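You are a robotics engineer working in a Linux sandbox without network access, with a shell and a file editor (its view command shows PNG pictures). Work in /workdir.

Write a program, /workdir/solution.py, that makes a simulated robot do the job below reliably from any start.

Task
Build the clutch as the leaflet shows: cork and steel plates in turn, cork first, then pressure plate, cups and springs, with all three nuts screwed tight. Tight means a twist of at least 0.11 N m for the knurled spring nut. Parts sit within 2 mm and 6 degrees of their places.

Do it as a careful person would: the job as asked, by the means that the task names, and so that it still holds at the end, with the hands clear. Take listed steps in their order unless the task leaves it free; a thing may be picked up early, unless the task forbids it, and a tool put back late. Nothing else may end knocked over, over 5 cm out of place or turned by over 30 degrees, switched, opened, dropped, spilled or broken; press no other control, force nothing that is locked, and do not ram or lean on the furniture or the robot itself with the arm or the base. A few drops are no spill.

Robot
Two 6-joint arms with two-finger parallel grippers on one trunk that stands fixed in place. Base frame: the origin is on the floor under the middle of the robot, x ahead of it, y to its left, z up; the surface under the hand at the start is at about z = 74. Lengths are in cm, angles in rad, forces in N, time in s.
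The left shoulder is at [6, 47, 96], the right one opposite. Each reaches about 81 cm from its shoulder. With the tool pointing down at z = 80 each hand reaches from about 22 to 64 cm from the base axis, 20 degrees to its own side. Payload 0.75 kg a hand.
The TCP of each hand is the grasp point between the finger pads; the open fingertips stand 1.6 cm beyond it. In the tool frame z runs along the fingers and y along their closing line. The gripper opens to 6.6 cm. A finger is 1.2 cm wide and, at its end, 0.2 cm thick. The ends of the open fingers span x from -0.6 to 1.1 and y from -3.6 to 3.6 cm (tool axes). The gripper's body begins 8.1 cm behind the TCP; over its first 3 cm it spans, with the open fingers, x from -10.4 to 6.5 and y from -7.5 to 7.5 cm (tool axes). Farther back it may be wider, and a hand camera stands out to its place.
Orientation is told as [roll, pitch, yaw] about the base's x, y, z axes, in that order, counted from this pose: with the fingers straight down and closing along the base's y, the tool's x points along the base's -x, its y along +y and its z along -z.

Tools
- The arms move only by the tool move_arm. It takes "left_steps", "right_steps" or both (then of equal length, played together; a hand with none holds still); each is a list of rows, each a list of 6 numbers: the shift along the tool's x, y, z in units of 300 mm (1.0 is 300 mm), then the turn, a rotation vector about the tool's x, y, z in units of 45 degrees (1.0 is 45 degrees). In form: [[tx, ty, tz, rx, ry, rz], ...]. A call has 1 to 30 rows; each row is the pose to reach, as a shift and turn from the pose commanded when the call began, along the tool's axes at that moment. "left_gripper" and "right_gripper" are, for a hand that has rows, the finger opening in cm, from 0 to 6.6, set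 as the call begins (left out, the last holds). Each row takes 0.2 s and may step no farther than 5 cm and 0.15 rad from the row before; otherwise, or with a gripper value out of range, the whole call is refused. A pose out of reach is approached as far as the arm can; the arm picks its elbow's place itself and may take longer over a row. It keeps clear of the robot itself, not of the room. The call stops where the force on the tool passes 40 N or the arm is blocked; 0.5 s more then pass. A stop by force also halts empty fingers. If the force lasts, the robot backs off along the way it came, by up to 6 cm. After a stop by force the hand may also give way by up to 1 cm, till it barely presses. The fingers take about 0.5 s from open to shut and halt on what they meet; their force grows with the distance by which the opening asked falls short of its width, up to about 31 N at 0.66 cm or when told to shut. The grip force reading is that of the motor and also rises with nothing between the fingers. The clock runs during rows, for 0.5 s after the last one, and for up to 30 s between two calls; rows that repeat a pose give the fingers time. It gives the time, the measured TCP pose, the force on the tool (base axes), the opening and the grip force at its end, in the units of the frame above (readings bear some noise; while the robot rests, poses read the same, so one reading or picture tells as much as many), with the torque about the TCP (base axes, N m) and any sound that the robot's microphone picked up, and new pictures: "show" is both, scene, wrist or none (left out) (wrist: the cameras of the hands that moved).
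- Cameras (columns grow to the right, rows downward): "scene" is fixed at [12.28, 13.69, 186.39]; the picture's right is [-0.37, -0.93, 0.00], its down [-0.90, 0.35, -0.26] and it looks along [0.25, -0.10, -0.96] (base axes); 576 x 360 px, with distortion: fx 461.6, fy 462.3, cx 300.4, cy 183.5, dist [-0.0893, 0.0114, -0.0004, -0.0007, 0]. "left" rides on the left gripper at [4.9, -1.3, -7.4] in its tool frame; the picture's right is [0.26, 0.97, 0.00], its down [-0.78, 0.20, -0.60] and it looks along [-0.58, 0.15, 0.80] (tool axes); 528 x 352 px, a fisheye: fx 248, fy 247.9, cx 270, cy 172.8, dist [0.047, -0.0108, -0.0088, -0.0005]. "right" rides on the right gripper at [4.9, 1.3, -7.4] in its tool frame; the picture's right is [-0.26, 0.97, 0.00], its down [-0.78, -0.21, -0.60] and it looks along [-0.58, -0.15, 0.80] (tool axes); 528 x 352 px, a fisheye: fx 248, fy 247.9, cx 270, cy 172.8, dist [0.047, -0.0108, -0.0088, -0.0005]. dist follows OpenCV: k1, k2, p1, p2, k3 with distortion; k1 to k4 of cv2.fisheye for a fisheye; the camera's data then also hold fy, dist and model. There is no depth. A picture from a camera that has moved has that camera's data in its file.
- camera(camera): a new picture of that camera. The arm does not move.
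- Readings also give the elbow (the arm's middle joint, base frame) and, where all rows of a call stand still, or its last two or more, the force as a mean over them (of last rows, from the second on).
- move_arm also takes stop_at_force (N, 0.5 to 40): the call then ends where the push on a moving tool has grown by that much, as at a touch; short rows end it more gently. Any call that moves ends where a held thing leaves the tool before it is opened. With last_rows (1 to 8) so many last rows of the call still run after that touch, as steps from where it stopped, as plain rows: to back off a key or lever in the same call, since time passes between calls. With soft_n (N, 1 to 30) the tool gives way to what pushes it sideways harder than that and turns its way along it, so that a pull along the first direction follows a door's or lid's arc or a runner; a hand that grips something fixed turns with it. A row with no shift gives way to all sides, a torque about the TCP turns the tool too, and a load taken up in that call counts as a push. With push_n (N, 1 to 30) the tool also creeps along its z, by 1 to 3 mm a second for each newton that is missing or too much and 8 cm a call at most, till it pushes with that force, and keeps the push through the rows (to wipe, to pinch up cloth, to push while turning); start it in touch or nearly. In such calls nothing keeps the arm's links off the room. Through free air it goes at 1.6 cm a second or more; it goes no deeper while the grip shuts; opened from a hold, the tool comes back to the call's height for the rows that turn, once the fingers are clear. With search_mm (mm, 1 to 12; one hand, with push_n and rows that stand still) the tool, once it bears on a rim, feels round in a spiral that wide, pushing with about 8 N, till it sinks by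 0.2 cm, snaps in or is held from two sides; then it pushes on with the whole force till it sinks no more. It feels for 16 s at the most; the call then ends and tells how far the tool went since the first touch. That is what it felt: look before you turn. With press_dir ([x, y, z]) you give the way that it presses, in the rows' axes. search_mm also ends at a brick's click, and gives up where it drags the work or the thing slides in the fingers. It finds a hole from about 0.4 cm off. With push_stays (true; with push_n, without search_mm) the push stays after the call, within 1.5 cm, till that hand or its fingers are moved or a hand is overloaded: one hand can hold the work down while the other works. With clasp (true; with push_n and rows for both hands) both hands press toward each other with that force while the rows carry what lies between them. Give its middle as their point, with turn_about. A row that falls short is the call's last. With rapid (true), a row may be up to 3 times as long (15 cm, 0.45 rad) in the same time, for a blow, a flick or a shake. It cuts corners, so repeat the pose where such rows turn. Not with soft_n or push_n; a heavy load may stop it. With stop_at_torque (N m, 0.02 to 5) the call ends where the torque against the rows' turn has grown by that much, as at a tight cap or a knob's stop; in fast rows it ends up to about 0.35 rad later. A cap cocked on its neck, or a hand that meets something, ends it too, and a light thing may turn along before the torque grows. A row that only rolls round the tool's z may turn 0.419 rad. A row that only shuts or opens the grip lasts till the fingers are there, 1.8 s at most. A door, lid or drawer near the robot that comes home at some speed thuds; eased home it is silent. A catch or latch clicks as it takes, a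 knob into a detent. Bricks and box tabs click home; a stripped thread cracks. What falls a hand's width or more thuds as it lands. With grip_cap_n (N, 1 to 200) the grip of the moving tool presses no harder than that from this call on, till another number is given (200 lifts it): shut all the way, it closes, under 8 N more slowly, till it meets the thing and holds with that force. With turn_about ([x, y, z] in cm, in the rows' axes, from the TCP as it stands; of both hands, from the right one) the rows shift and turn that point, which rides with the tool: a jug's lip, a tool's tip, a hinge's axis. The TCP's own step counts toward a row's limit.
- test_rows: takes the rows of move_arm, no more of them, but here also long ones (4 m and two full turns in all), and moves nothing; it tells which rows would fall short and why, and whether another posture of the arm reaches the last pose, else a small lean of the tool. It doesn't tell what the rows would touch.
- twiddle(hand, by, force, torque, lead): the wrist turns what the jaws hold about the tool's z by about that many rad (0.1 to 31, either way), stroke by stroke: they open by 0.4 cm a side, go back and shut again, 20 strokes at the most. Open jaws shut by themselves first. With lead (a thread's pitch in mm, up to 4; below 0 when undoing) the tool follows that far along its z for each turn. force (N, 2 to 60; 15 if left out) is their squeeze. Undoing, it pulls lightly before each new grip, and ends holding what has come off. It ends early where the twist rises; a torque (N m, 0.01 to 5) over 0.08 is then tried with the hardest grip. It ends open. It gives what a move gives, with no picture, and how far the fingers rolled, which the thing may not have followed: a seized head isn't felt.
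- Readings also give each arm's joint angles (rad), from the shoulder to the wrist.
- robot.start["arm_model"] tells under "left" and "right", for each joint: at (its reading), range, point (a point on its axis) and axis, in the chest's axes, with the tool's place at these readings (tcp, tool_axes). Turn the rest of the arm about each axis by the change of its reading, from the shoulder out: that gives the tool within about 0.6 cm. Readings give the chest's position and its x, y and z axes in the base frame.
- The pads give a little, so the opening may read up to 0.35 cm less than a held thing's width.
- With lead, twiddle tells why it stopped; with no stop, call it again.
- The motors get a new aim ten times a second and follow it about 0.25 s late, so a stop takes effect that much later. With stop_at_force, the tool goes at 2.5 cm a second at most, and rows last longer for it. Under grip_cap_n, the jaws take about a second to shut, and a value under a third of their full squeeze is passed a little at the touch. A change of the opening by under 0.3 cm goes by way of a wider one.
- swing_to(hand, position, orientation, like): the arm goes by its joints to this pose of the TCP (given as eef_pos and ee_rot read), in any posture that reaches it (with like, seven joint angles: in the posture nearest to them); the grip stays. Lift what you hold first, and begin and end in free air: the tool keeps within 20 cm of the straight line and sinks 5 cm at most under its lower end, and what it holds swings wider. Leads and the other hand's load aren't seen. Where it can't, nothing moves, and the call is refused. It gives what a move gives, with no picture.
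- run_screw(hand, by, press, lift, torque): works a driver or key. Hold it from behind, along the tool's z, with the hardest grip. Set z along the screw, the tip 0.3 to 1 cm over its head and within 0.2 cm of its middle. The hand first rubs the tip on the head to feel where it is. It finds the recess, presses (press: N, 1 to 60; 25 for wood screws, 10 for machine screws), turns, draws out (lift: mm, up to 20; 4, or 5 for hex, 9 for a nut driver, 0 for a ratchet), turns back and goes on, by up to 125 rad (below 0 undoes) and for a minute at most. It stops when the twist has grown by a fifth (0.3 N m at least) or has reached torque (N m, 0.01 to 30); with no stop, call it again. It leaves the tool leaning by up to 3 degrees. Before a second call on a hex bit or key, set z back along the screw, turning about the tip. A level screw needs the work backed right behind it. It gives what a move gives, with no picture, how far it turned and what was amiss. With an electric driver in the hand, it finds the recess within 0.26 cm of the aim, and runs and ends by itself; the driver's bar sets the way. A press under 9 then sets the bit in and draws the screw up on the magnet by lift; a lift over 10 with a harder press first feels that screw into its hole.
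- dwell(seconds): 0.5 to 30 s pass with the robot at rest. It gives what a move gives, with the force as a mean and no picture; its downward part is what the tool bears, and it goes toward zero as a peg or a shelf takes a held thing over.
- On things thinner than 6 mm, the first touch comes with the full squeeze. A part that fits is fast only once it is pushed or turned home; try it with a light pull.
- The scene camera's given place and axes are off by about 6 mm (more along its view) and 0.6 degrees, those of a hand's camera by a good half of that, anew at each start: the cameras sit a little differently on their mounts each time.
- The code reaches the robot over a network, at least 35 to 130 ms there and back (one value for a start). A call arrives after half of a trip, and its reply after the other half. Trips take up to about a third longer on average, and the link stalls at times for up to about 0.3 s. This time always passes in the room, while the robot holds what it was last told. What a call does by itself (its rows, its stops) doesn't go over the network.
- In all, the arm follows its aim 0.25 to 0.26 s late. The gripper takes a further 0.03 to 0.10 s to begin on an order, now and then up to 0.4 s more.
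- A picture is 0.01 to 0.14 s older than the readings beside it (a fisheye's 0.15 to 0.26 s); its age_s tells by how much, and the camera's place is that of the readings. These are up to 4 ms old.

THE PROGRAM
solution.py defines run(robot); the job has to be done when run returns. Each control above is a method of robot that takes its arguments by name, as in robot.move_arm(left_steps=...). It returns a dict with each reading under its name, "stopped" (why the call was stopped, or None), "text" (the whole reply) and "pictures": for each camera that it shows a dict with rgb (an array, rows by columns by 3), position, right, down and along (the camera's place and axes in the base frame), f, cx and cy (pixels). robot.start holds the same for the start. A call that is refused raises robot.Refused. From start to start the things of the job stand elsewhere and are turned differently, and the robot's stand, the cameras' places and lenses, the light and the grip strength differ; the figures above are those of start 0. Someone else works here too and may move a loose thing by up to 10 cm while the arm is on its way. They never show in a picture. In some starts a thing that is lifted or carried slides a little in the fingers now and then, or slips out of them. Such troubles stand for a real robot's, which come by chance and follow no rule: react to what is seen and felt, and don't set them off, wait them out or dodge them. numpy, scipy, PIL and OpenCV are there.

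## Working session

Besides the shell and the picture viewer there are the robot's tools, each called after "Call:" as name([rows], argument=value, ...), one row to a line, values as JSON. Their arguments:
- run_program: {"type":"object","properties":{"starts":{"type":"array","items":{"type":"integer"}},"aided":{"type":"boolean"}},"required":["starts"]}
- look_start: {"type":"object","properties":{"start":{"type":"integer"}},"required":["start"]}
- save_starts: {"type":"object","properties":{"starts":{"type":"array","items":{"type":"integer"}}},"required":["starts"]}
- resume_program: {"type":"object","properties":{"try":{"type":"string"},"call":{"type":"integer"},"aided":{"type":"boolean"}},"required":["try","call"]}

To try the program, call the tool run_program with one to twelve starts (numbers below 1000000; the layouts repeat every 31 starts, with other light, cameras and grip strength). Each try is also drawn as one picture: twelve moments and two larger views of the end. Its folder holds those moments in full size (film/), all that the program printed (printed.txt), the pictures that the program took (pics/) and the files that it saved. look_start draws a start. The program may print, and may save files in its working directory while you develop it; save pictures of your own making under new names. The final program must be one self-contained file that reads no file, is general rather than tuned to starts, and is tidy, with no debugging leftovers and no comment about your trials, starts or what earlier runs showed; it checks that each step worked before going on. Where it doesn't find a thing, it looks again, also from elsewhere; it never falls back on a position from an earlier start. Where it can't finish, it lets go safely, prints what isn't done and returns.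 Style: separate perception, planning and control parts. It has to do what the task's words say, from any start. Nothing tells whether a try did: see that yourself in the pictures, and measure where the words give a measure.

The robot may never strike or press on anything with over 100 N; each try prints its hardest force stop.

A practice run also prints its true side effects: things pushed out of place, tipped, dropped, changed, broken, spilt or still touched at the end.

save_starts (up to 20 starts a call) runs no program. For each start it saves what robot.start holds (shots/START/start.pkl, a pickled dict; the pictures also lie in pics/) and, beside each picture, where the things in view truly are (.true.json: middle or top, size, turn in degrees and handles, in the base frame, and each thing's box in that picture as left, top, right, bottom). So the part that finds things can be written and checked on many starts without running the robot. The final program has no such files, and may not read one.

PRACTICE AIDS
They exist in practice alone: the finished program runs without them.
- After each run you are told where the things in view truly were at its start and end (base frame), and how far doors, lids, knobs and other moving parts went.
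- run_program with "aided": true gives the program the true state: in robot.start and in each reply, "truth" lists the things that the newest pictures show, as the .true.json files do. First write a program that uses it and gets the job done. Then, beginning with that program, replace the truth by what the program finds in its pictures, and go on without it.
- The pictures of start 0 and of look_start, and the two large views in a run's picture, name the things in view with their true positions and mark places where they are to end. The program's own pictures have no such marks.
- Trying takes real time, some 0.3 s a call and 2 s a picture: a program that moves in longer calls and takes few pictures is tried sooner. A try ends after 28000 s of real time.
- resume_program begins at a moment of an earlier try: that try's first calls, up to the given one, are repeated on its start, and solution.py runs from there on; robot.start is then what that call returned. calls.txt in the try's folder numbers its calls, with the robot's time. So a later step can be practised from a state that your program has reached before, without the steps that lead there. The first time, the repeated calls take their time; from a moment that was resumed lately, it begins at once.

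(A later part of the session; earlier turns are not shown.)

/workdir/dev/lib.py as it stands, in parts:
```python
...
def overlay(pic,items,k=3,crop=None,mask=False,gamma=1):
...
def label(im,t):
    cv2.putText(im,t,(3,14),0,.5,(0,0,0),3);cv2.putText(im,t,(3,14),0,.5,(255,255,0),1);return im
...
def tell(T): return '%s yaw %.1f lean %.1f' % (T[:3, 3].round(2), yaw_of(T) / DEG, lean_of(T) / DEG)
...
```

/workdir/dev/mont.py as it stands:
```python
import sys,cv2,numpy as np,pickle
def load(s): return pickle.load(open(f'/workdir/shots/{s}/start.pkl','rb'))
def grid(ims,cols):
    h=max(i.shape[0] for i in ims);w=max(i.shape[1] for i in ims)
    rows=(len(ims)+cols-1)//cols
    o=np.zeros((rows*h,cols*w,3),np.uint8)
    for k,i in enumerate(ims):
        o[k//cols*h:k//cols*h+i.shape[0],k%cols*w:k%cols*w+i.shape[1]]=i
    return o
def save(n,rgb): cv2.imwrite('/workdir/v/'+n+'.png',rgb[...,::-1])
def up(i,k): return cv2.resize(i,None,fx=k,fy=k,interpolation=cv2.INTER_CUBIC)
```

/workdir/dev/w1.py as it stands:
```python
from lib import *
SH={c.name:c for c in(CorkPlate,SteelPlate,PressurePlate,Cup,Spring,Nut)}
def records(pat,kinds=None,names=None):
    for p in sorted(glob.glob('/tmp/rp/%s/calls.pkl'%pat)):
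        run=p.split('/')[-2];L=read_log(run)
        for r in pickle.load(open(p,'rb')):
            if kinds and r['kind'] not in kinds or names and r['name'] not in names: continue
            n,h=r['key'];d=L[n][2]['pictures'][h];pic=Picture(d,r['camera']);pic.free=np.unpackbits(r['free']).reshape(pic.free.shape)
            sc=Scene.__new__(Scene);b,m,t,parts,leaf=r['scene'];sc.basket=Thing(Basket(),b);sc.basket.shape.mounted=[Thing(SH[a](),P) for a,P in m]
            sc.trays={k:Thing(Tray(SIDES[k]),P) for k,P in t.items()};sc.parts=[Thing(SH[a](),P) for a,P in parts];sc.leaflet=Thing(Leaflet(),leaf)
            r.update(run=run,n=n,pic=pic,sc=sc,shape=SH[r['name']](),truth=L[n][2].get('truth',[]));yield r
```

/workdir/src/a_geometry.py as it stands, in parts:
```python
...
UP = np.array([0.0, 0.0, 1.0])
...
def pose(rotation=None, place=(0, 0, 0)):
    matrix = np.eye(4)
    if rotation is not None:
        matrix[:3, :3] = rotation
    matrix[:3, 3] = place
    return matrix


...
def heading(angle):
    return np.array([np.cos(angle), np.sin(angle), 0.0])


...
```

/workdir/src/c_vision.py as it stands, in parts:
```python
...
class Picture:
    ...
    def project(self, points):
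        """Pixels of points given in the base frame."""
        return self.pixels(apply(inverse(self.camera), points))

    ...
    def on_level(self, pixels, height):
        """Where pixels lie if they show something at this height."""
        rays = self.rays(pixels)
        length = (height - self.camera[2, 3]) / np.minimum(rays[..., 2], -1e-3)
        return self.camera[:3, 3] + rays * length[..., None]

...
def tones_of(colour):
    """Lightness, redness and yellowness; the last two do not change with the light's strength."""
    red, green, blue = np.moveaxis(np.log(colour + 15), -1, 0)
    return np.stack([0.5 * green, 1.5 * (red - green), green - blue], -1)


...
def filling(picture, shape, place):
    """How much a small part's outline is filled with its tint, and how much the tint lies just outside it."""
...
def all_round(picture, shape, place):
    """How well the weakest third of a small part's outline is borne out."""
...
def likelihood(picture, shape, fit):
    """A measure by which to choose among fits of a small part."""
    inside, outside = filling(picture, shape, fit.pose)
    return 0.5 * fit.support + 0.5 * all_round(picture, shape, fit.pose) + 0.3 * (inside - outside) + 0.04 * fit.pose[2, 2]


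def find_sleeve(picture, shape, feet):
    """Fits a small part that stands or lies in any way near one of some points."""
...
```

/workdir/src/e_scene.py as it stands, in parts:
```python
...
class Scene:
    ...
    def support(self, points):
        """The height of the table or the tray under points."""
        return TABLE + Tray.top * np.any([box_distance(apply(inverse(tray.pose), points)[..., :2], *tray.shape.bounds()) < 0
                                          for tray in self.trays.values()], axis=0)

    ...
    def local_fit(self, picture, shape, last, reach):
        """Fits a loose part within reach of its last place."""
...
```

```bash
cd /workdir/dev; cat ed.py; cat ../exp/f2.py; cat harness.py; sed -n '/^class Part\b/,/^class Sleeve/p' ../src/b_shapes.py
```

```text
def sub(f,a,b):
    f='/workdir/src/'+f.replace('.py','')+'.py'; s=open(f).read(); assert s.count(a)==1,(f,a,s.count(a)); open(f,'w').write(s.replace(a,b))
def between(f,a,b,new):
    f='/workdir/src/'+f.replace('.py','')+'.py'; s=open(f).read(); assert s.count(a)==1,(f,a,s.count(a)); i=s.index(a); j=s.index(b,i) if b else len(s); open(f,'w').write(s[:i]+new+s[j:])
import resource
START=int(os.getcwd().split('_start')[-1]) if '_start' in os.getcwd() else 0
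exec(open('/workdir/exp/modes.py').read())
class TimeUp(Exception): pass
def spoil(job,name,shift,yaw):
    insert=Fitter.insert;done=[]
    def bad(s,seat):
        if done or not seat.shape.name.startswith(name): return insert(s,seat)
        done.append(1);seat=s.bring(seat);seat=seat._replace(pose=shifted(seat.pose,shift)@pose(rot_z(yaw*DEG)));note('SPOILED')
        s.worker.arm.edge(s.over_seat(seat,s.OVER_WALL-.2),s.worker.load.foot());s.leave(4.5)
    Fitter.insert=bad
def drops(most,low=2,high=9):
    bring=Fitter.bring;count={};rng=np.random.default_rng(START)
    def dropping(s,seat):
        key=(seat.shape.name,seat.stud);w=s.worker
        turned=s.planner.in_basket(w.arm.hand,w.load.true_hold(),seat)[1]
        if count.get(key,0)>=most or turned is None: return bring(s,seat)
        count[key]=count.get(key,0)+1;tool=s.over_seat(turned,12.0)
        shift=rng.uniform(low,high)*heading(w.space.bearing(w.arm.hand,tool[:3,3])+np.pi+rng.uniform(-1.7,1.7))
        w.go(shifted(tool,shift));note('DROPPING',seat.shape.name,shift);w.arm.grip(3.5);w.arm.grip(0,show='wrist')
        note('DROPPED',[(t['centre'],t['tilt']) for t in _robot[0].truth if t['name'].endswith(seat.shape.name) and np.hypot(*(t['centre']-s.scene.basket.pose[:3,3])[:2])<16])
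        raise Slip('a part slipped out of the fingers')
    Fitter.bring=dropping
def run(robot):
    t=time.time();robot=logged(robot);mode=MODES.get(START,'')
    send=Arm.send
    def timed(s,*a,**k):
        if time.time()-t>LIMIT: raise TimeUp
        return send(s,*a,**k)
    Arm.send=timed
    job=Job(robot)
    try:
        try:
            if 'rings' in mode: job.open_seats=job.open_seats[:8]
            if 'steels' in mode:
                S=job.open_seats;job.open_seats=[S[0]]+[S[1]._replace(pose=raised(S[1].pose,.2*k)) for k in range(2 if START in SPOIL else 3)]
            if 'drops' in mode:
                S=job.open_seats;job.open_seats=[S[0],S[1],S[7]];drops(2)
            if START in SPOIL: spoil(job,*SPOIL[START])
            job.persist(job.surveyor.take_stock)
            note('STOCK',[(s.name,job.scene.missing(s)) for s in (CorkPlate,SteelPlate,PressurePlate,Cup,Spring,Nut) if job.scene.missing(s)])
            if 'small' in mode:
                job.scene.basket.shape.mounted+=[Thing(s.shape,s.pose) for s in job.open_seats[:7]];del job.open_seats[:7]
                _m=Scene.missing;Scene.missing=lambda s,sh:0 if sh.name in('cork plate','steel plate') else _m(s,sh)
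            while job.open_seats:
                note('SEAT',job.open_seats[0].shape.name,'sim %.0f real %.0f'%(robot.last['time'],time.time()-t));job.fill(job.open_seats[0])
        except Impasse as e: print('Cannot go on:',e);note('IMPASSE',e)
        job.finish()
    except TimeUp: print('time up')
    finally: note('END sim %.0f real %.0f cpu %.0f rss %.0f'%(robot.last['time'],time.time()-t,time.process_time(),resource.getrusage(0).ru_maxrss/1e3))


# ---- development harness ----
import pickle, time, os, sys, types, glob
np.set_printoptions(suppress=True, linewidth=200, precision=2)
class Logged:
    def __init__(s, robot, n=0):
        s.r = robot; s.Refused = robot.Refused; s.start = robot.start; s.n = n; s.last = robot.start; s.truth = robot.start.get('truth', [])
        s.f = open('log.pkl', 'wb'); pickle.dump(('start', {}, robot.start), s.f); s.f.flush()
    def __getattr__(s, name):
        if name.startswith('_'): raise AttributeError(name)
        def call(**kw):
            s.n += 1
            try: r = getattr(s.r, name)(**kw)
            except s.Refused as e:
                pickle.dump((name, kw, str(e)), s.f); s.f.flush(); raise
            pickle.dump((name, kw, r), s.f); s.f.flush(); s.last = r
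            if r.get('pictures'): s.truth = r.get('truth', [])
            if r.get('stopped'): note('STOPPED', r['stopped'][:150])
            odd = [l for l in r['text'].split('\n') if not l.startswith(('time', 'left_', 'right_', 'chest', 'pictures', 'stopped', 'stops so far', 'left joints allow', 'right joints allow'))]
            if odd: note('TEXT', ' | '.join(odd)[:400])
            return r
        return call
_notes = open('notes.txt', 'w', buffering=1)
_robot = []
def note(*a): print('[%d]' % (_robot[0].n if _robot else 0), *a, file=_notes)
def logged(robot, n=0):
    _robot[:] = [Logged(robot, n)]; return _robot[0]
def _module():
    m = types.ModuleType(__name__); m.__dict__.update(globals()); sys.modules[__name__] = m
class _P(pickle.Pickler):
    def persistent_id(s, o): return 'robot' if isinstance(o, Logged) else None
class _U(pickle.Unpickler):
    def persistent_load(s, i): return _robot[0]
    def find_class(s, m, n): return globals()[n] if m == __name__ or m == 'solution' else super().find_class(m, n)
def checkpoint(state, tag=''):
    _module()
    with open('state_%d.pkl' % _robot[0].n, 'wb') as f: _P(f).dump((_robot[0].last['time'], state))
    note('checkpoint', tag)
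def restore(robot):
    """the newest checkpoint whose time is that of robot.start"""
    start = os.getcwd().split('_start')[-1]
    for p in sorted(glob.glob('/workdir/runs/*_start%s/state_*.pkl' % start), key=os.path.getmtime)[::-1]:
        if p.startswith(os.getcwd()): continue
        logged(robot, int(p.split('_')[-1][:-4])) if not _robot else None
        with open(p, 'rb') as f: t, state = _U(f).load()
        if abs(t - robot.start['time']) < .3:
            _robot[0].n = int(p.split('_')[-1][:-4]); note('restored', p); return state
    raise RuntimeError('no checkpoint at %s' % robot.start['time'])
def tell(T): return '%s yaw %.1f lean %.1f' % (T[:3, 3].round(2), yaw_of(T) / DEG, lean_of(T) / DEG)
def in_tool(a, b): return np.r_[b[:3, 3] - a[:3, 3], turn_vector(b[:3, :3] @ a[:3, :3].T) / DEG]
def true_near(shape, T):
    c = [t for t in _robot[0].truth if t['name'].endswith(shape.name)]
    if not c: return ''
    t = min(c, key=lambda t: np.linalg.norm(t['centre'] - T[:3, 3])); return 'TRUE', t['centre'], t['yaw'], t['tilt']
class Part:
    """What the loose parts share: they are round and reach from `bottom` to `top` along their z."""

    let_go = 0.5

    def hides(self, points, eye):
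        """Whether the part lies between each point and the eye."""
        hidden = np.zeros(len(points), bool)
        for height in np.linspace(self.bottom, self.top, 2 + int((self.top - self.bottom) / 0.5)):
            between = (height - points[:, 2]) * np.sign(eye[2] - height) > 0.08
            hidden |= between & (self.distance(sight_at(points, eye, height)) < 0.08)
        return hidden

    def hulls(self):
        return [self.extent()]

    def extent(self):
        """Points round the part's widest."""
        return np.concatenate([arc(self.size - 0.3, height, 12)[0] for height in (self.bottom, self.top)])


class Plate(Part):
    """What the plates share; a plate's frame lies on its top.

    `side` tells on whose tray a kind is laid out, `redness` is the range of that tone on its top, and
    `least_share` is how much of its top must show that tone in the basket.
    """

    size, top, reversible, drop, close_look = 5.7, 0.0, False, 0.1, 20
    most_hang, touch_radius, least_share = 0.35, 4.3, 0.4

    @property
    def bottom(self):
        return -self.thick

    def outline(self):
        return joined([arc(self.inner, 0, 60), arc(self.outer, 0, 80)])

    def face(self):
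        """Points on the top of the ring that all plates have."""
        return np.concatenate([arc(radius, 0, 72)[0] for radius in (4.1, 4.4, 4.7)])

    def distance(self, points):
        return np.maximum(cylinder_distance(points, self.outer, -self.thick, 0),
                          self.inner - np.hypot(points[:, 0], points[:, 1]))


class CorkPlate(Plate):
    """A ring with six outer tabs and eighteen cork pads."""

    name, side, symmetry, redness = "cork plate", "left", 6, (0.2, 0.85)
    inner, outer, thick = 3.75, 5.08, 0.3
    tab_end, tab_half_width = 5.56, 0.585
    pad_inner, pad_outer, pad_half_angle = 3.76, 5.04, 8 * DEG

    def edges(self, eye):
        half, inside, outside = self.pad_half_angle, self.pad_inner, self.pad_outer
        pad = [arc(outside, 0, 4, -half, half), arc(inside, 0, 3, -half, half)]
        pad += [line((inside + 0.1) * heading(a), (outside - 0.1) * heading(a), 3) for a in (-half, half)]
        width, level = self.tab_half_width, -0.08
        tab = [arc(self.tab_end, level, 5, -0.08, 0.08)]
        tab += [line((outside + 0.1, y, level), (self.tab_end - 0.1, y, level), 2) for y in (-width, width)]
        return everything(joined([repeated(pad, 18), repeated(tab, 6)]))


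class SteelPlate(Plate):
    """A ring with six inner teeth."""

    name, side, symmetry, redness, let_go = "steel plate", "right", 6, (-0.4, 0.2), 0.7
    inner, outer, thick, least_share = 3.61, 4.955, 0.2, 0.88
    tooth_end, tooth_half_width = 3.31, 0.4

    def edges(self, eye):
        width = self.tooth_half_width
        sector = [arc(self.inner, 0, 14, 0.16, np.pi / 3 - 0.16), arc(self.tooth_end, 0, 5, -0.09, 0.09),
                  arc(self.outer, 0, 22, 0, np.pi / 3)]
        sector += [line((self.tooth_end + 0.05, y, 0), (self.inner - 0.08, y, 0), 3) for y in (-width, width)]
        return everything(repeated(sector, 6))


class PressurePlate(Plate):
    """A red disc with three holes and a knob."""

    name, side, symmetry, redness, most_hang = "pressure plate", "right", 3, (0.85, 3.0), 0.5
    inner, outer, thick = 1.0, 5.1, 0.38
    hole, hole_circle, knob, top = 0.84, 2.11, 0.6, 1.2

    def holes(self):
        return np.array([self.hole_circle * heading(k * 2 * np.pi / 3) for k in range(3)])

    def outline(self):
        return arc(self.outer, 0, 90)

    def distance(self, points):
        off_holes = np.linalg.norm(points[:, None, :2] - self.holes()[:, :2], axis=2).min(axis=1)
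        return np.minimum(np.maximum(cylinder_distance(points, self.outer, -self.thick, 0), self.hole - off_holes),
                          cylinder_distance(points, self.knob, 0, self.top))

    def edges(self, eye):
        holes = repeated([arc(self.hole, 0, 24, centre=(self.hole_circle, 0))], 3)
        points, tangents = joined([arc(self.outer, 0, 90), holes])
        rim = np.arange(len(points)) < 90
        outward = np.c_[tangents[:, 1], -tangents[:, 0]] * np.where(rim, 1, -1)[:, None]
        side_shows = np.sum(outward * (eye - points)[:, :2], axis=1) > 0
        points[side_shows, 2] = -self.thick
        seen = np.ones(len(points), bool)
        for height in (0.4, 0.8, self.top):
            seen &= np.hypot(*sight_at(points, eye, height)[:, :2].T) > self.knob + 0.1
        return points, tangents, seen


class Basket:
    """The slotted basket with hub and studs on its blue base; its frame lies on the table."""

    name, symmetry, size = "clutch basket", 1, 12.0
    base_x, base_y, base_top = 7.6, 6.8, 1.5
    gear, floor = 6.4, 4.2
    wall_inner, wall_outer, wall_top, wall_shoulder = 5.21, 5.6, 6.73, 6.6
    slot_half_width, slot_mouth = 0.66, 0.95
    hub_inner, hub_outer, hub_top, hub_ribs = 3.03, 3.3, 5.95, 3.62
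    stud, stud_circle, stud_top, first_stud = 0.25, 2.11, 8.6, np.pi / 2

    def __init__(self):
        self.mounted = []

    @property
    def level(self):
        """The height of the plates put in so far."""
        return max([self.floor] + [part.pose[2, 3] for part in self.mounted if isinstance(part.shape, Plate)])

    def studs(self):
        return np.array([self.stud_circle * heading(self.first_stud + k * 2 * np.pi / 3)[:2] for k in range(3)])

    def outline(self):
        return joined([arc(self.wall_outer, 0, 60), arc(self.wall_inner, 0, 40)])

    def hulls(self):
        base = itertools.product((-self.base_x, self.base_x), (-self.base_y, self.base_y), (0, self.base_top))
        return [np.array(list(base)), np.concatenate([arc(radius, height, 12)[0] for radius, height in (
            (self.gear + 0.2, 2), (self.wall_outer + 0.2, self.wall_top), (self.stud_circle + 0.5, self.stud_top))])]

    def off_slot(self, points):
        """How far points lie from the middle of the nearest slot."""
        angle = wrap(np.arctan2(points[..., 1], points[..., 0]), np.pi / 3)
        return np.abs(np.hypot(points[..., 0], points[..., 1]) * np.sin(angle))

    def foot_distance(self, points):
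        return np.minimum(box_distance(points, (-self.base_x, -self.base_y, 0), (self.base_x, self.base_y, self.base_top)),
                          cylinder_distance(points, self.gear + 0.2, 0, self.floor))

    def distance(self, points):
        """A rough distance, for a hand that passes by."""
        return np.minimum.reduce([self.foot_distance(points), cylinder_distance(points, self.wall_outer, 0, self.wall_top),
                                  cylinder_distance(points, self.stud_circle + 0.8, 0, self.stud_top + 0.5)])

    def close_distance(self, points, but=None):
        """The distance for fingers that reach in; `but` leaves out one stud with what is on it."""
        radius = np.hypot(points[:, 0], points[:, 1])
        wall = np.maximum.reduce([cylinder_distance(points, self.wall_outer, 0, self.wall_top),
                                  self.wall_inner - radius, self.slot_half_width + 0.1 - self.off_slot(points)])
        hub = np.maximum(cylinder_distance(points, self.hub_outer, 0, self.hub_top), self.hub_inner - radius)
        others = [centre for k, centre in enumerate(self.studs()) if k != but]
        studs = [cylinder_distance(points - (*centre, 0), self.stud, 0, self.stud_top) for centre in others]
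        parts = [part.shape.distance(apply(inverse(part.pose), points)) for part in self.mounted
                 if but is None or np.hypot(*(part.pose[:2, 3] - self.studs()[but])) > 1]
        return np.minimum.reduce([wall, hub, self.foot_distance(points)] + studs + parts)

    def stud_edges(self, eye, lowest):
        pieces = []
        for centre in self.studs():
            pieces += [flanks(eye, self.stud, lowest, self.stud_top - 0.2, 8, centre),
                       arc(self.stud, self.stud_top, 8, centre=centre)]
        return joined(pieces)

    def wall_edges(self):
        mouth, half = self.slot_mouth / self.wall_outer + 0.02, self.slot_half_width
        sector = [arc(self.wall_outer, self.wall_top, 20, mouth, np.pi / 3 - mouth),
                  arc(self.wall_inner, self.wall_shoulder, 8, mouth, np.pi / 3 - mouth)]
        for radius, y in itertools.product((self.wall_inner, self.wall_outer), (-half, half)):
            x = np.sqrt(radius ** 2 - y ** 2)
            sector.append(line((x, y, self.floor + 0.1), (x, y, self.wall_shoulder - 0.1), 6))
        return repeated(sector, 6)

    def solid(self, points):
        radius, height = np.hypot(points[..., 0], points[..., 1]), points[..., 2]
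        top = np.interp(radius, (self.wall_inner, self.wall_outer), (self.wall_shoulder, self.wall_top))
        wall = ((radius > self.wall_inner + 0.02) & (radius < self.wall_outer - 0.02)
                & (height < top - 0.02) & (self.off_slot(points) > self.slot_half_width + 0.02))
        hub = (radius > self.hub_inner + 0.02) & (radius < self.hub_outer - 0.02) & (height < self.hub_top - 0.02)
        pack = (radius < self.wall_inner) & (height < self.level - 0.1)
        return wall | hub | pack | ((radius < self.gear) & (height < self.floor - 0.1))

    def hides(self, points, eye):
        sight = (eye - points) / np.maximum(eye[2] - points[:, 2:], 1.0)
        rises = np.linspace(0.2, 2.45, 22) ** 2
        hidden = self.solid(points[:, None] + rises[None, :, None] * sight[:, None]).any(axis=1)
        return hidden | screened(self.mounted[7:], np.eye(4), points, eye)

    def edges(self, eye):
        points, tangents = joined([
            rectangle((-self.base_x, -self.base_y), (self.base_x, self.base_y), self.base_top, 24),
            self.wall_edges(), self.stud_edges(eye, 6.0),
            arc(self.hub_inner, self.hub_top, 60), arc(self.hub_outer, self.hub_top, 60)])
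        return points, tangents, ~self.hides(points, eye)


class Sleeve(Part):
```

```bash
cd /workdir/dev; cat lib.py; sed -n '/^class Screened/,/^class /p;/^def screened/,/^$/p;/^class Tray/,/^class Leaflet/p' ../src/b_shapes.py
```

```text
import os,glob,pickle,json,sys
os.environ['OPENBLAS_NUM_THREADS']='1'
for f in sorted(glob.glob('/workdir/src/*.py')): exec(compile(open(f).read(),f,'exec'))
from mont import load,grid,save,up
np.set_printoptions(suppress=True,linewidth=200,precision=2)
def read_cam(d):
    u,_,v=np.linalg.svd(np.c_[d['right'],d['down'],d['along']]);return pose(u@v,d['position'])
def overlay(pic,items,k=3,crop=None,mask=False,gamma=1):
    im=(255*(np.clip(pic.colour,0,255)/255)**gamma).astype(np.uint8)
    if mask: im[pic.free==0]=im[pic.free==0]//2+np.array([0,0,100],np.uint8)
    im=up(im,k).copy();U=[]
    for it,col in zip(items,[(0,255,0),(255,0,255),(0,255,255),(255,255,0)]*9):
        P,D,s=it[0].edges(pic.eye_in(it[1]));u=pic.project(apply(it[1],P[s]));u=u[pic.shows(u)];U.append(u)
        for a in u: cv2.circle(im,tuple(int(v) for v in ((a+.5)*k-.5)*4),3,col,-1,cv2.LINE_AA,2)
    if crop:
        u=np.concatenate(U);c=((u.min(0)+u.max(0))/2 if len(u) else np.array([264,100]))
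        x0=int(np.clip(c[0]-crop[0]/2,0,528-crop[0]));y0=int(np.clip(c[1]-crop[1]/2,0,352-crop[1]))
        im=im[y0*k:(y0+crop[1])*k,x0*k:(x0+crop[0])*k]
    return np.ascontiguousarray(im)
def label(im,t):
    cv2.putText(im,t,(3,14),0,.5,(0,0,0),3);cv2.putText(im,t,(3,14),0,.5,(255,255,0),1);return im
def shape_bundle(views,names,prior,spreads=(2,1.5,1,1,.8,.7,.7),sig=.3):
    """views: [pic, shape, guess, pose]; tunes class attributes"""
    cls=type(views[0][1]);x0=np.array([getattr(cls,n) for n in names],float)
    for sp in spreads:
        H=np.eye(len(names))/sig**2;x=np.array([getattr(cls,n) for n in names],float);b=H@(x0-x)
        for v in views:
            pic,sh,g,T=v;f=fit_shape(pic,sh,g,prior,(sp,),T);v[3]=T=f.pose
            eye=pic.eye_in(T);P,D,s=sh.edges(eye);s=s&pic.shows(pic.project(apply(T,P)))
            if s.sum()<8: continue
            m,w,J,_=edge_offsets(pic,T,P[s],D[s],sp);S=[];w=w*.15
            for n in names:
                a=getattr(cls,n);setattr(cls,n,a+1e-4);S.append(np.sum(J[:,:3]*(sh.edges(eye)[0]-P)[s],1)/1e-4);setattr(cls,n,a)
            S=np.array(S).T;A=np.linalg.inv(J.T*w@J+prior);C=S.T*w@J
            H+=S.T*w@S-C@A@C.T;b+=S.T*w@m-C@A@(J.T*w@m+prior@step_between(T,g))
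        for n,v in zip(names,x+np.linalg.solve(H,b)): setattr(cls,n,float(v))
    print(', '.join('%s %.3f(%.3f)'%(n,getattr(cls,n),e) for n,e in zip(names,np.sqrt(np.diag(np.linalg.inv(H))))))
def start_pic(S,h):
    d=S['pictures'][h];pic=Picture(d,read_cam(d));f=None
    for hull in Fingertips(S[h+'_finger_gap']).hulls(): pic.hide(apply(f.pose,hull))
    return pic
def read_log(path):
    L=[]
    with open(glob.glob('/workdir/runs/%s/log.pkl'%path)[0],'rb') as f:
        while True:
            try: L.append(pickle.load(f))
            except EOFError: return L
def shots_of(L,cal):
    return [Shot(h,cal.linkage[h].joints(read_tool(r,h)),r[h+'_finger_gap'],r['pictures'][h]) for n,kw,r in L if isinstance(r,dict) for h in SIDES if h in r.get('pictures',{})]
def standing(p): return flat_pose(p[0,3],p[1,3],TABLE,yaw_of(p))
def calibrate(L,most=40):
    S=L[0][2];cal=Calibration(S);SH=shots_of(L,cal);tr={};B=None
    for sh in SH[:2]:
        side=SIDES[sh.hand];cal.learn_mount(sh);pic=cal.picture(sh);f=find_tray(pic,Tray(side),np.array([48,10+32*side,74.]),22)
        tr[sh.hand]=Thing(Tray(side),standing(f.pose));cal.record(sh,pic,tr[sh.hand],f)
    cal.solve(4)
    for k,sh in enumerate(SH[2:most]):
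        pic=cal.picture(sh)
        for t in tr.values():
            if pic.shows(pic.project(apply(t.pose,t.shape.edges(None)[0]))).mean()<.35: continue
            f=nearby_fit(pic,t.shape,t.pose,doubt(1,1,2,2))
            if merit(f)<.6: f=max(f,find_tray(pic,t.shape,t.pose[:3,3],5),key=merit)
            if merit(f)>.55: cal.record(sh,pic,t,f)
        cal.solve(2)
    return cal,SH,tr
def all_truth(L):
    things=[]
    for n,kw,r in L:
        for t in (r.get('truth',[]) if isinstance(r,dict) else []):
            things=[o for o in things if np.linalg.norm(np.array(o['centre'])-t['centre'])>.6 or o['name']!=t['name']]+[t]
    return things
KIND={'cork plate':CorkPlate,'steel plate':SteelPlate,'pressure plate':PressurePlate,'spring cup':Cup,'clutch spring':Spring,'knurled spring nut':Nut}
class _U(pickle.Unpickler):
    def persistent_load(s,i): return None
    def find_class(s,m,n):
        if m=='<run_path>': return globals().get(n) or type(n,(),{})
        return super().find_class(m,n)
def state(run,n): return _U(open(glob.glob('/workdir/runs/%s*/state_%d.pkl'%(run,n))[0],'rb')).load()[1]
def survey_data(run):
    p=sorted(glob.glob('/workdir/runs/%s/state_*.pkl'%run),key=lambda p:int(p.split('_')[-1][:-4]))[0]
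    sc,shots=_U(open(p,'rb')).load()[1][:2];L=read_log(run)[:27]
    return sc,shots,all_truth(L)
def saved(run,k=0): return _U(open(sorted(glob.glob('/workdir/runs/%s/state_*.pkl'%run),key=lambda p:int(p.split('_')[-1][:-4]))[k],'rb')).load()[1]

def note(*a): pass
def tell(T): return '%s yaw %.1f lean %.1f' % (T[:3, 3].round(2), yaw_of(T) / DEG, lean_of(T) / DEG)
def true_near(*a): return ''
def in_tool(a, b): return np.r_[b[:3, 3] - a[:3, 3], turn_vector(b[:3, :3] @ a[:3, :3].T) / DEG]
class _J(pickle.Unpickler):
    def persistent_load(s,i): return None
    def find_class(s,m,n): return globals()[n] if m=='sol' else super().find_class(m,n)
def job_at(run,n): return _J(open('/tmp/rp/%s/job_%d.pkl'%(run,n),'rb')).load()
def shot_at(L,cal,k):
    r=L[k][2];h=[h for h in SIDES if h in r.get('pictures',{})][0]
    return Shot(h,cal.linkage[h].joints(read_tool(r,h)),r[h+'_finger_gap'],r['pictures'][h])
def screened(screens, place, points, eye):
    """Whether any of some things hides each point of a shape that stands at a place."""
    hidden = np.zeros(len(points), bool)
    for screen in screens:
        local = inverse(screen.pose) @ place
        hidden |= screen.shape.hides(apply(local, points), apply(local, eye))
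    return hidden

class Screened:
    """A shape near a place, less the edges that other things hide from one camera."""

    def __init__(self, shape, place, screens, camera):
        eye = apply(inverse(place), camera[:3, 3])
        self.shape, self.open = shape, ~screened(screens, place, shape.edges(eye)[0], eye)

    def edges(self, eye):
        points, tangents, seen = self.shape.edges(eye)
        return points, tangents, seen & self.open


class Fingertips:
class Tray:
    """A white board with four pairs of rails; its frame lies on the table amid the rails."""

    name, size = "tray", 24.0
    half_depth, inner, outer, top, peg_top = 13.55, 19.65, 13.45, 1.4, 2.3
    rail_top, rail_half_length, rail_half_width, rail_spacing = 2.3, 5.5, 0.3, 2.2
    slot_x, slot_y = 6.8, 6.9

    def __init__(self, side):
        self.side = side

    def bounds(self):
        ends = sorted((self.side * self.outer, -self.side * self.inner))
        return np.array([-self.half_depth, ends[0]]), np.array([self.half_depth, ends[1]])

    def slots(self):
        return np.array([(x * self.slot_x, y * self.slot_y) for x in (-1, 1) for y in (-1, 1)])

    def rails(self):
        return np.array([slot + (0, side * self.rail_spacing) for slot in self.slots() for side in (-1, 1)])

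    def pegs(self):
        return np.array([(x, -16.8 * self.side) for x in np.linspace(-10.4, 10.4, 4 + self.side)])

    def spots(self):
        """The corners and the pegs, which look like small parts from afar."""
        low, high = self.bounds()
        return np.r_[list(itertools.product(*zip(low + 0.6, high - 0.6))), self.pegs()]

    def rests(self):
        """Where a plate can lie clear of the board: on two rails, or on a rail and a corner peg."""
        return np.r_[self.slots(), [(x, -12.55 * self.side) for x in (-9.75, 9.75)]]

    def sidings(self):
        """Where a plate can lie on the table just beyond the board's outer edge."""
        return [(x, self.side * (self.outer + 6.6)) for x in (-7, -1, 5)]

    def distance(self, points):
        low, high = self.bounds()
        rail = np.array([self.rail_half_length, self.rail_half_width, self.rail_top])
        rails = box_distance(points[:, None] - np.c_[self.rails(), np.zeros(8)], -rail, rail)
        pegs = cylinder_distance(points[:, None] - np.c_[self.pegs(), np.zeros(4 + self.side)], 0.25, 0, self.peg_top)
        return np.c_[box_distance(points, (*low, 0), (*high, self.top)), rails, pegs].min(axis=1)

    def face(self):
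        """Points all over the board."""
        low, high = self.bounds()
        return np.array(list(itertools.product(*np.linspace(low + 1, high - 1, 14).T, [self.top])))

    def outline(self):
        rails = [line((x - 3, y, 0), (x + 3, y, 0), 8) for x, y in self.rails()]
        return joined([rectangle(*self.bounds(), 0, 50)] + rails)

    def edges(self, eye):
        pieces = [rectangle(*self.bounds(), self.top, 50)]
        for x, y in self.rails():
            for side in (-1, 1):
                edge = y + side * self.rail_half_width
                pieces.append(line((x - 2.4, edge, self.rail_top), (x + 2.4, edge, self.rail_top), 5))
        return everything(joined(pieces))


class Leaflet:
```

```bash
cd /workdir/dev; cat > w4.py <<'E'
from w1 import *
import time
R=[]
for r in records('031_*',['identify','refit'],['spring cup']):
    T=[t for t in r['truth'] if t['name']=='spring cup']
    g=r['guess'];d=[np.hypot(*(np.array(t['centre'])-g[:3,3])[:2]) for t in T]
    t=T[int(np.argmin(d))] if T else None
    r['t']=t if T and min(d)<3 else None
    R.append(r)
    if r['kind']=='identify' and (r['t'] is None or r['result'] is None or t['tilt']>20): print(r['run'],r['n'],r['kind'],g[:3,3].round(1),'->',None if r['result'] is None else tell(r['result']),r['t'] and (t['centre'],t['tilt']))
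print(len(R))
pickle.dump([(r['run'],r['n']) for r in R],open('/tmp/x.pkl','wb'))
E
python3 w4.py | cut -c1-170; ls /tmp/rp/*/calls.pkl
```

```text
031_start315 30 identify [46.9 17.8 75.4] -> [47.14 17.99 74.98] yaw -90.7 lean 82.3 ([47.0, 17.8, 74.9], 82)
031_start315 31 identify [47.1 18.  75. ] -> None ([47.0, 17.8, 74.9], 82)
031_start315 33 identify [47.1 18.  75. ] -> [47.2  18.02 74.96] yaw -90.0 lean 82.1 ([47.0, 17.8, 74.9], 82)
031_start320 27 identify [ 45.1 -46.8  75.4] -> None None
031_start320 29 identify [36.6 37.7 75.4] -> None None
031_start320 31 identify [ 44.9 -51.   75.4] -> None None
031_start320 33 identify [64.9 14.5 75.4] -> None None
031_start322 309 identify [46.5 41.9 75.4] -> None None
031_start322 310 identify [57.8 42.7 75.4] -> [58.36 43.08 76.4 ] yaw 175.1 lean 82.3 ([58.2, 43.3, 74.9], 82)
031_start322 311 identify [58.4 43.1 76.4] -> None ([58.2, 43.3, 74.9], 82)
031_start322 312 identify [58.4 43.1 76.4] -> [58.39 43.33 74.9 ] yaw 172.2 lean 82.0 ([58.2, 43.3, 74.9], 82)
031_start322 314 identify [58.  42.7 75.4] -> None ([58.2, 43.3, 74.9], 82)
031_start322 316 identify [34.  46.9 75.4] -> None None
031_start322 317 identify [57.3 48.7 75.4] -> None None
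031_start322 318 identify [45.5 47.4 75.4] -> None None
031_start322 327 identify [58.  44.8 75.4] -> None ([58.2, 43.3, 74.9], 82)
031_start322 328 identify [55.5 63.3 75.4] -> None None
031_start322 329 identify [23.7  9.8 75.4] -> None None
031_start322 330 identify [57.2 37.8 75.4] -> None None
031_start322 341 identify [50.4  4.  75.4] -> None None
031_start322 342 identify [54.2  4.5 75.4] -> None None
031_start322 353 identify [63.2  9.5 75.4] -> None None
031_start322 354 identify [60.5 38.3 75.4] -> None None
031_start322 355 identify [53.5 25.5 75.4] -> None None
031_start322 356 identify [25.  10.5 75.4] -> None None
031_start322 368 identify [64.7 -2.7 75.4] -> None None
031_start322 370 identify [23.4 25.5 75.4] -> None None
031_start322 383 identify [45.5 40.8 75.4] -> None None
031_start322 384 identify [31.7 40.5 75.4] -> None None
031_start322 398 identify [ 57.2 -23.2  75.4] -> None None
031_start322 399 identify [57.4 -9.5 75.4] -> None None
031_start322 400 identify [55.2  2.  75.4] -> None None
031_start326 29 identify [ 60.1 -17.9  75.4] -> None None
031_start326 30 identify [69.1 -3.4 75.4] -> None None
031_start326 293 identify [39.8 33.5 75.4] -> None None
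031_start326 303 identify [68.7  2.1 75.4] -> None None
031_start326 305 identify [28.  20.4 75.4] -> None None
031_start326 307 identify [ 60.5 -20.9  75.4] -> None None
031_start326 308 identify [44.5 -0.1 75.4] -> None None
031_start326 320 identify [68.8  4.3 75.4] -> None None
031_start327 27 identify [36.8 23.7 75.4] -> None None
031_start327 28 identify [43.6  6.7 75.4] -> [43.62  6.9  74.89] yaw -92.0 lean 81.9 ([43.1, 7.4, 74.9], 82)
031_start327 29 identify [43.6  6.9 74.9] -> [43.57  6.89 74.89] yaw -90.5 lean 82.2 ([43.1, 7.4, 74.9], 82)
031_start327 30 identify [43.6  6.9 74.9] -> [43.56  6.86 74.86] yaw -89.4 lean 81.9 ([43.1, 7.4, 74.9], 82)
031_start327 33 identify [ 56.6 -38.3  75.4] -> None None
031_start327 34 identify [ 43.1 -38.8  75.4] -> None None
031_start327 35 identify [ 35.6 -56.   75.4] -> None None
162
/tmp/rp/031_start311/calls.pkl
/tmp/rp/031_start312/calls.pkl
/tmp/rp/031_start314/calls.pkl
/tmp/rp/031_start315/calls.pkl
/tmp/rp/031_start316/calls.pkl
/tmp/rp/031_start318/calls.pkl
/tmp/rp/031_start319/calls.pkl
/tmp/rp/031_start320/calls.pkl
/tmp/rp/031_start322/calls.pkl
/tmp/rp/031_start323/calls.pkl
/tmp/rp/031_start326/calls.pkl
/tmp/rp/031_start327/calls.pkl
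```

```bash
cd /workdir/dev; cat > w5.py <<'E'
from w1 import *
ims=[]
want={('315',31),('322',310),('322',311),('322',312),('322',314),('322',327),('315',30),('327',28)}
for r in records('031_*',['identify'],['spring cup']):
    if (r['run'][-3:],r['n']) not in want: continue
    pic,sc,sh,place=r['pic'],r['sc'],r['shape'],r['guess']
    levels = {sc.support(place[:3, 3] + 1.5 * heading(k * np.pi / 2)) for k in range(4)}
    fit = find_sleeve(pic, sh, [pic.on_level(pic.project(place[:3, 3]), level + 1) - UP for level in levels])
    print(r['run'],r['n'],levels,tell(fit.pose),'sup %.2f ar %.2f'%(fit.support,all_round(pic,sh,fit.pose)),np.round(filling(pic,sh,fit.pose),2))
    ims.append(label(overlay(pic,[(sh,fit.pose)],4,(90,80)),'%s %d'%(r['run'][-3:],r['n'])))
save('a',grid(ims,4))
E
python3 w5.py
```

```text
031_start315 30 {np.float64(74.0)} [47.14 17.99 74.98] yaw -90.7 lean 82.3 sup 0.58 ar 0.30 [0.93 0.57]
031_start315 31 {np.float64(74.0)} [47.31 18.03 74.84] yaw -90.8 lean 82.2 sup 0.40 ar 0.20 [0.96 0.47]
031_start322 310 {np.float64(74.0), np.float64(75.4)} [58.36 43.08 76.4 ] yaw 175.1 lean 82.3 sup 0.42 ar 0.32 [0.86 0.53]
031_start322 311 {np.float64(74.0), np.float64(75.4)} [58.12 43.11 76.38] yaw 1.1 lean 82.0 sup 0.48 ar 0.22 [0.92 0.55]
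031_start322 312 {np.float64(74.0), np.float64(75.4)} [58.39 43.33 74.9 ] yaw 172.2 lean 82.0 sup 0.55 ar 0.39 [0.97 0.71]
031_start322 314 {np.float64(74.0), np.float64(75.4)} [58.78 43.5  74.98] yaw -13.3 lean 82.4 sup 0.48 ar 0.19 [0.91 0.49]
031_start322 327 {np.float64(74.0), np.float64(75.4)} [58.95 43.53 74.91] yaw 88.7 lean 82.3 sup 0.30 ar 0.18 [0.85 0.47]
031_start327 28 {np.float64(74.0)} [43.62  6.9  74.89] yaw -92.0 lean 81.9 sup 0.49 ar 0.35 [0.98 0.59]
```

View /workdir/v/a.png

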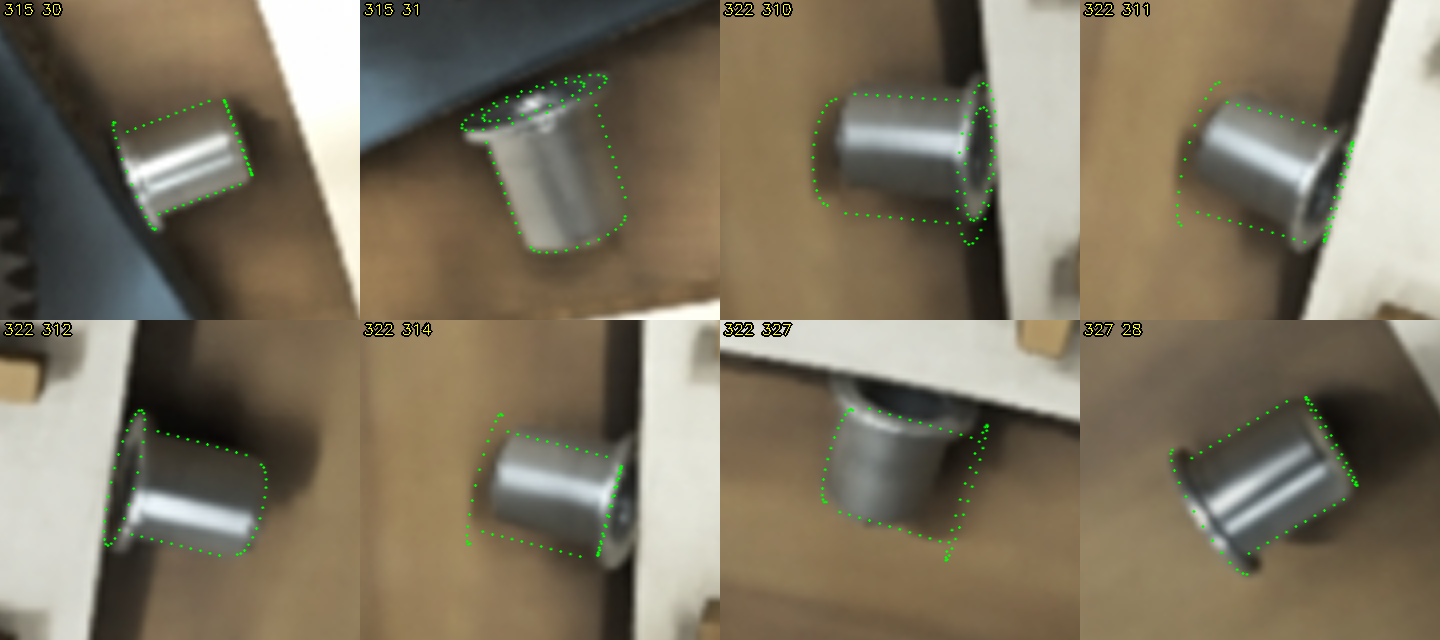

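```bash
cd /workdir/dev; cat > w5.py <<'E'
from w1 import *
ims=[]
want={('322',310),('322',311),('322',312),('322',314),('322',327)}
RR=[r for r in records('031_start322',['identify'],['spring cup']) if (r['run'][-3:],r['n']) in want]
good=[r for r in RR if r['n']==312][0]['result']
for r in RR:
    pic,sc,sh,place=r['pic'],r['sc'],r['shape'],r['guess']
    fit=sc.local_fit(pic,sh,good,.5)
    print(r['run'],r['n'],tell(fit.pose),'sup %.2f ar %.2f'%(fit.support,all_round(pic,sh,fit.pose)),np.round(filling(pic,sh,fit.pose),2),'lik %.2f'%likelihood(pic,sh,fit), pic.faint)
    ims.append(label(overlay(pic,[(sh,fit.pose)],4,(90,80)),'%s %d'%(r['run'][-3:],r['n'])))
    T=tones_of(pic.colour);u=pic.project(fit.pose[:3,3]);x0,y0=int(np.clip(u[0]-45,0,438)),int(np.clip(u[1]-40,0,272))
    c=T[y0:y0+80,x0:x0+90];ims.append(up(np.clip(np.dstack([128+300*c[...,1],128+300*c[...,2],128+0*c[...,0]]),0,255).astype(np.uint8),4))
save('a',grid(ims,4))
E
python3 w5.py
```

```text
031_start322 310 [58.52 43.46 74.81] yaw 176.6 lean 82.1 sup 0.39 ar 0.16 [0.99 0.56] lik 0.41 3.0
031_start322 311 [58.54 43.45 74.85] yaw 178.3 lean 82.2 sup 0.37 ar 0.10 [0.98 0.55] lik 0.37 3.0
031_start322 312 [58.39 43.33 74.91] yaw 173.1 lean 81.9 sup 0.55 ar 0.39 [0.97 0.71] lik 0.55 3.0
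031_start322 314 [58.52 43.6  74.85] yaw 171.0 lean 82.0 sup 0.34 ar 0.16 [0.95 0.55] lik 0.38 3.0
031_start322 327 [58.6  43.25 74.84] yaw 174.5 lean 81.9 sup 0.34 ar 0.26 [0.98 0.56] lik 0.43 3.0
```

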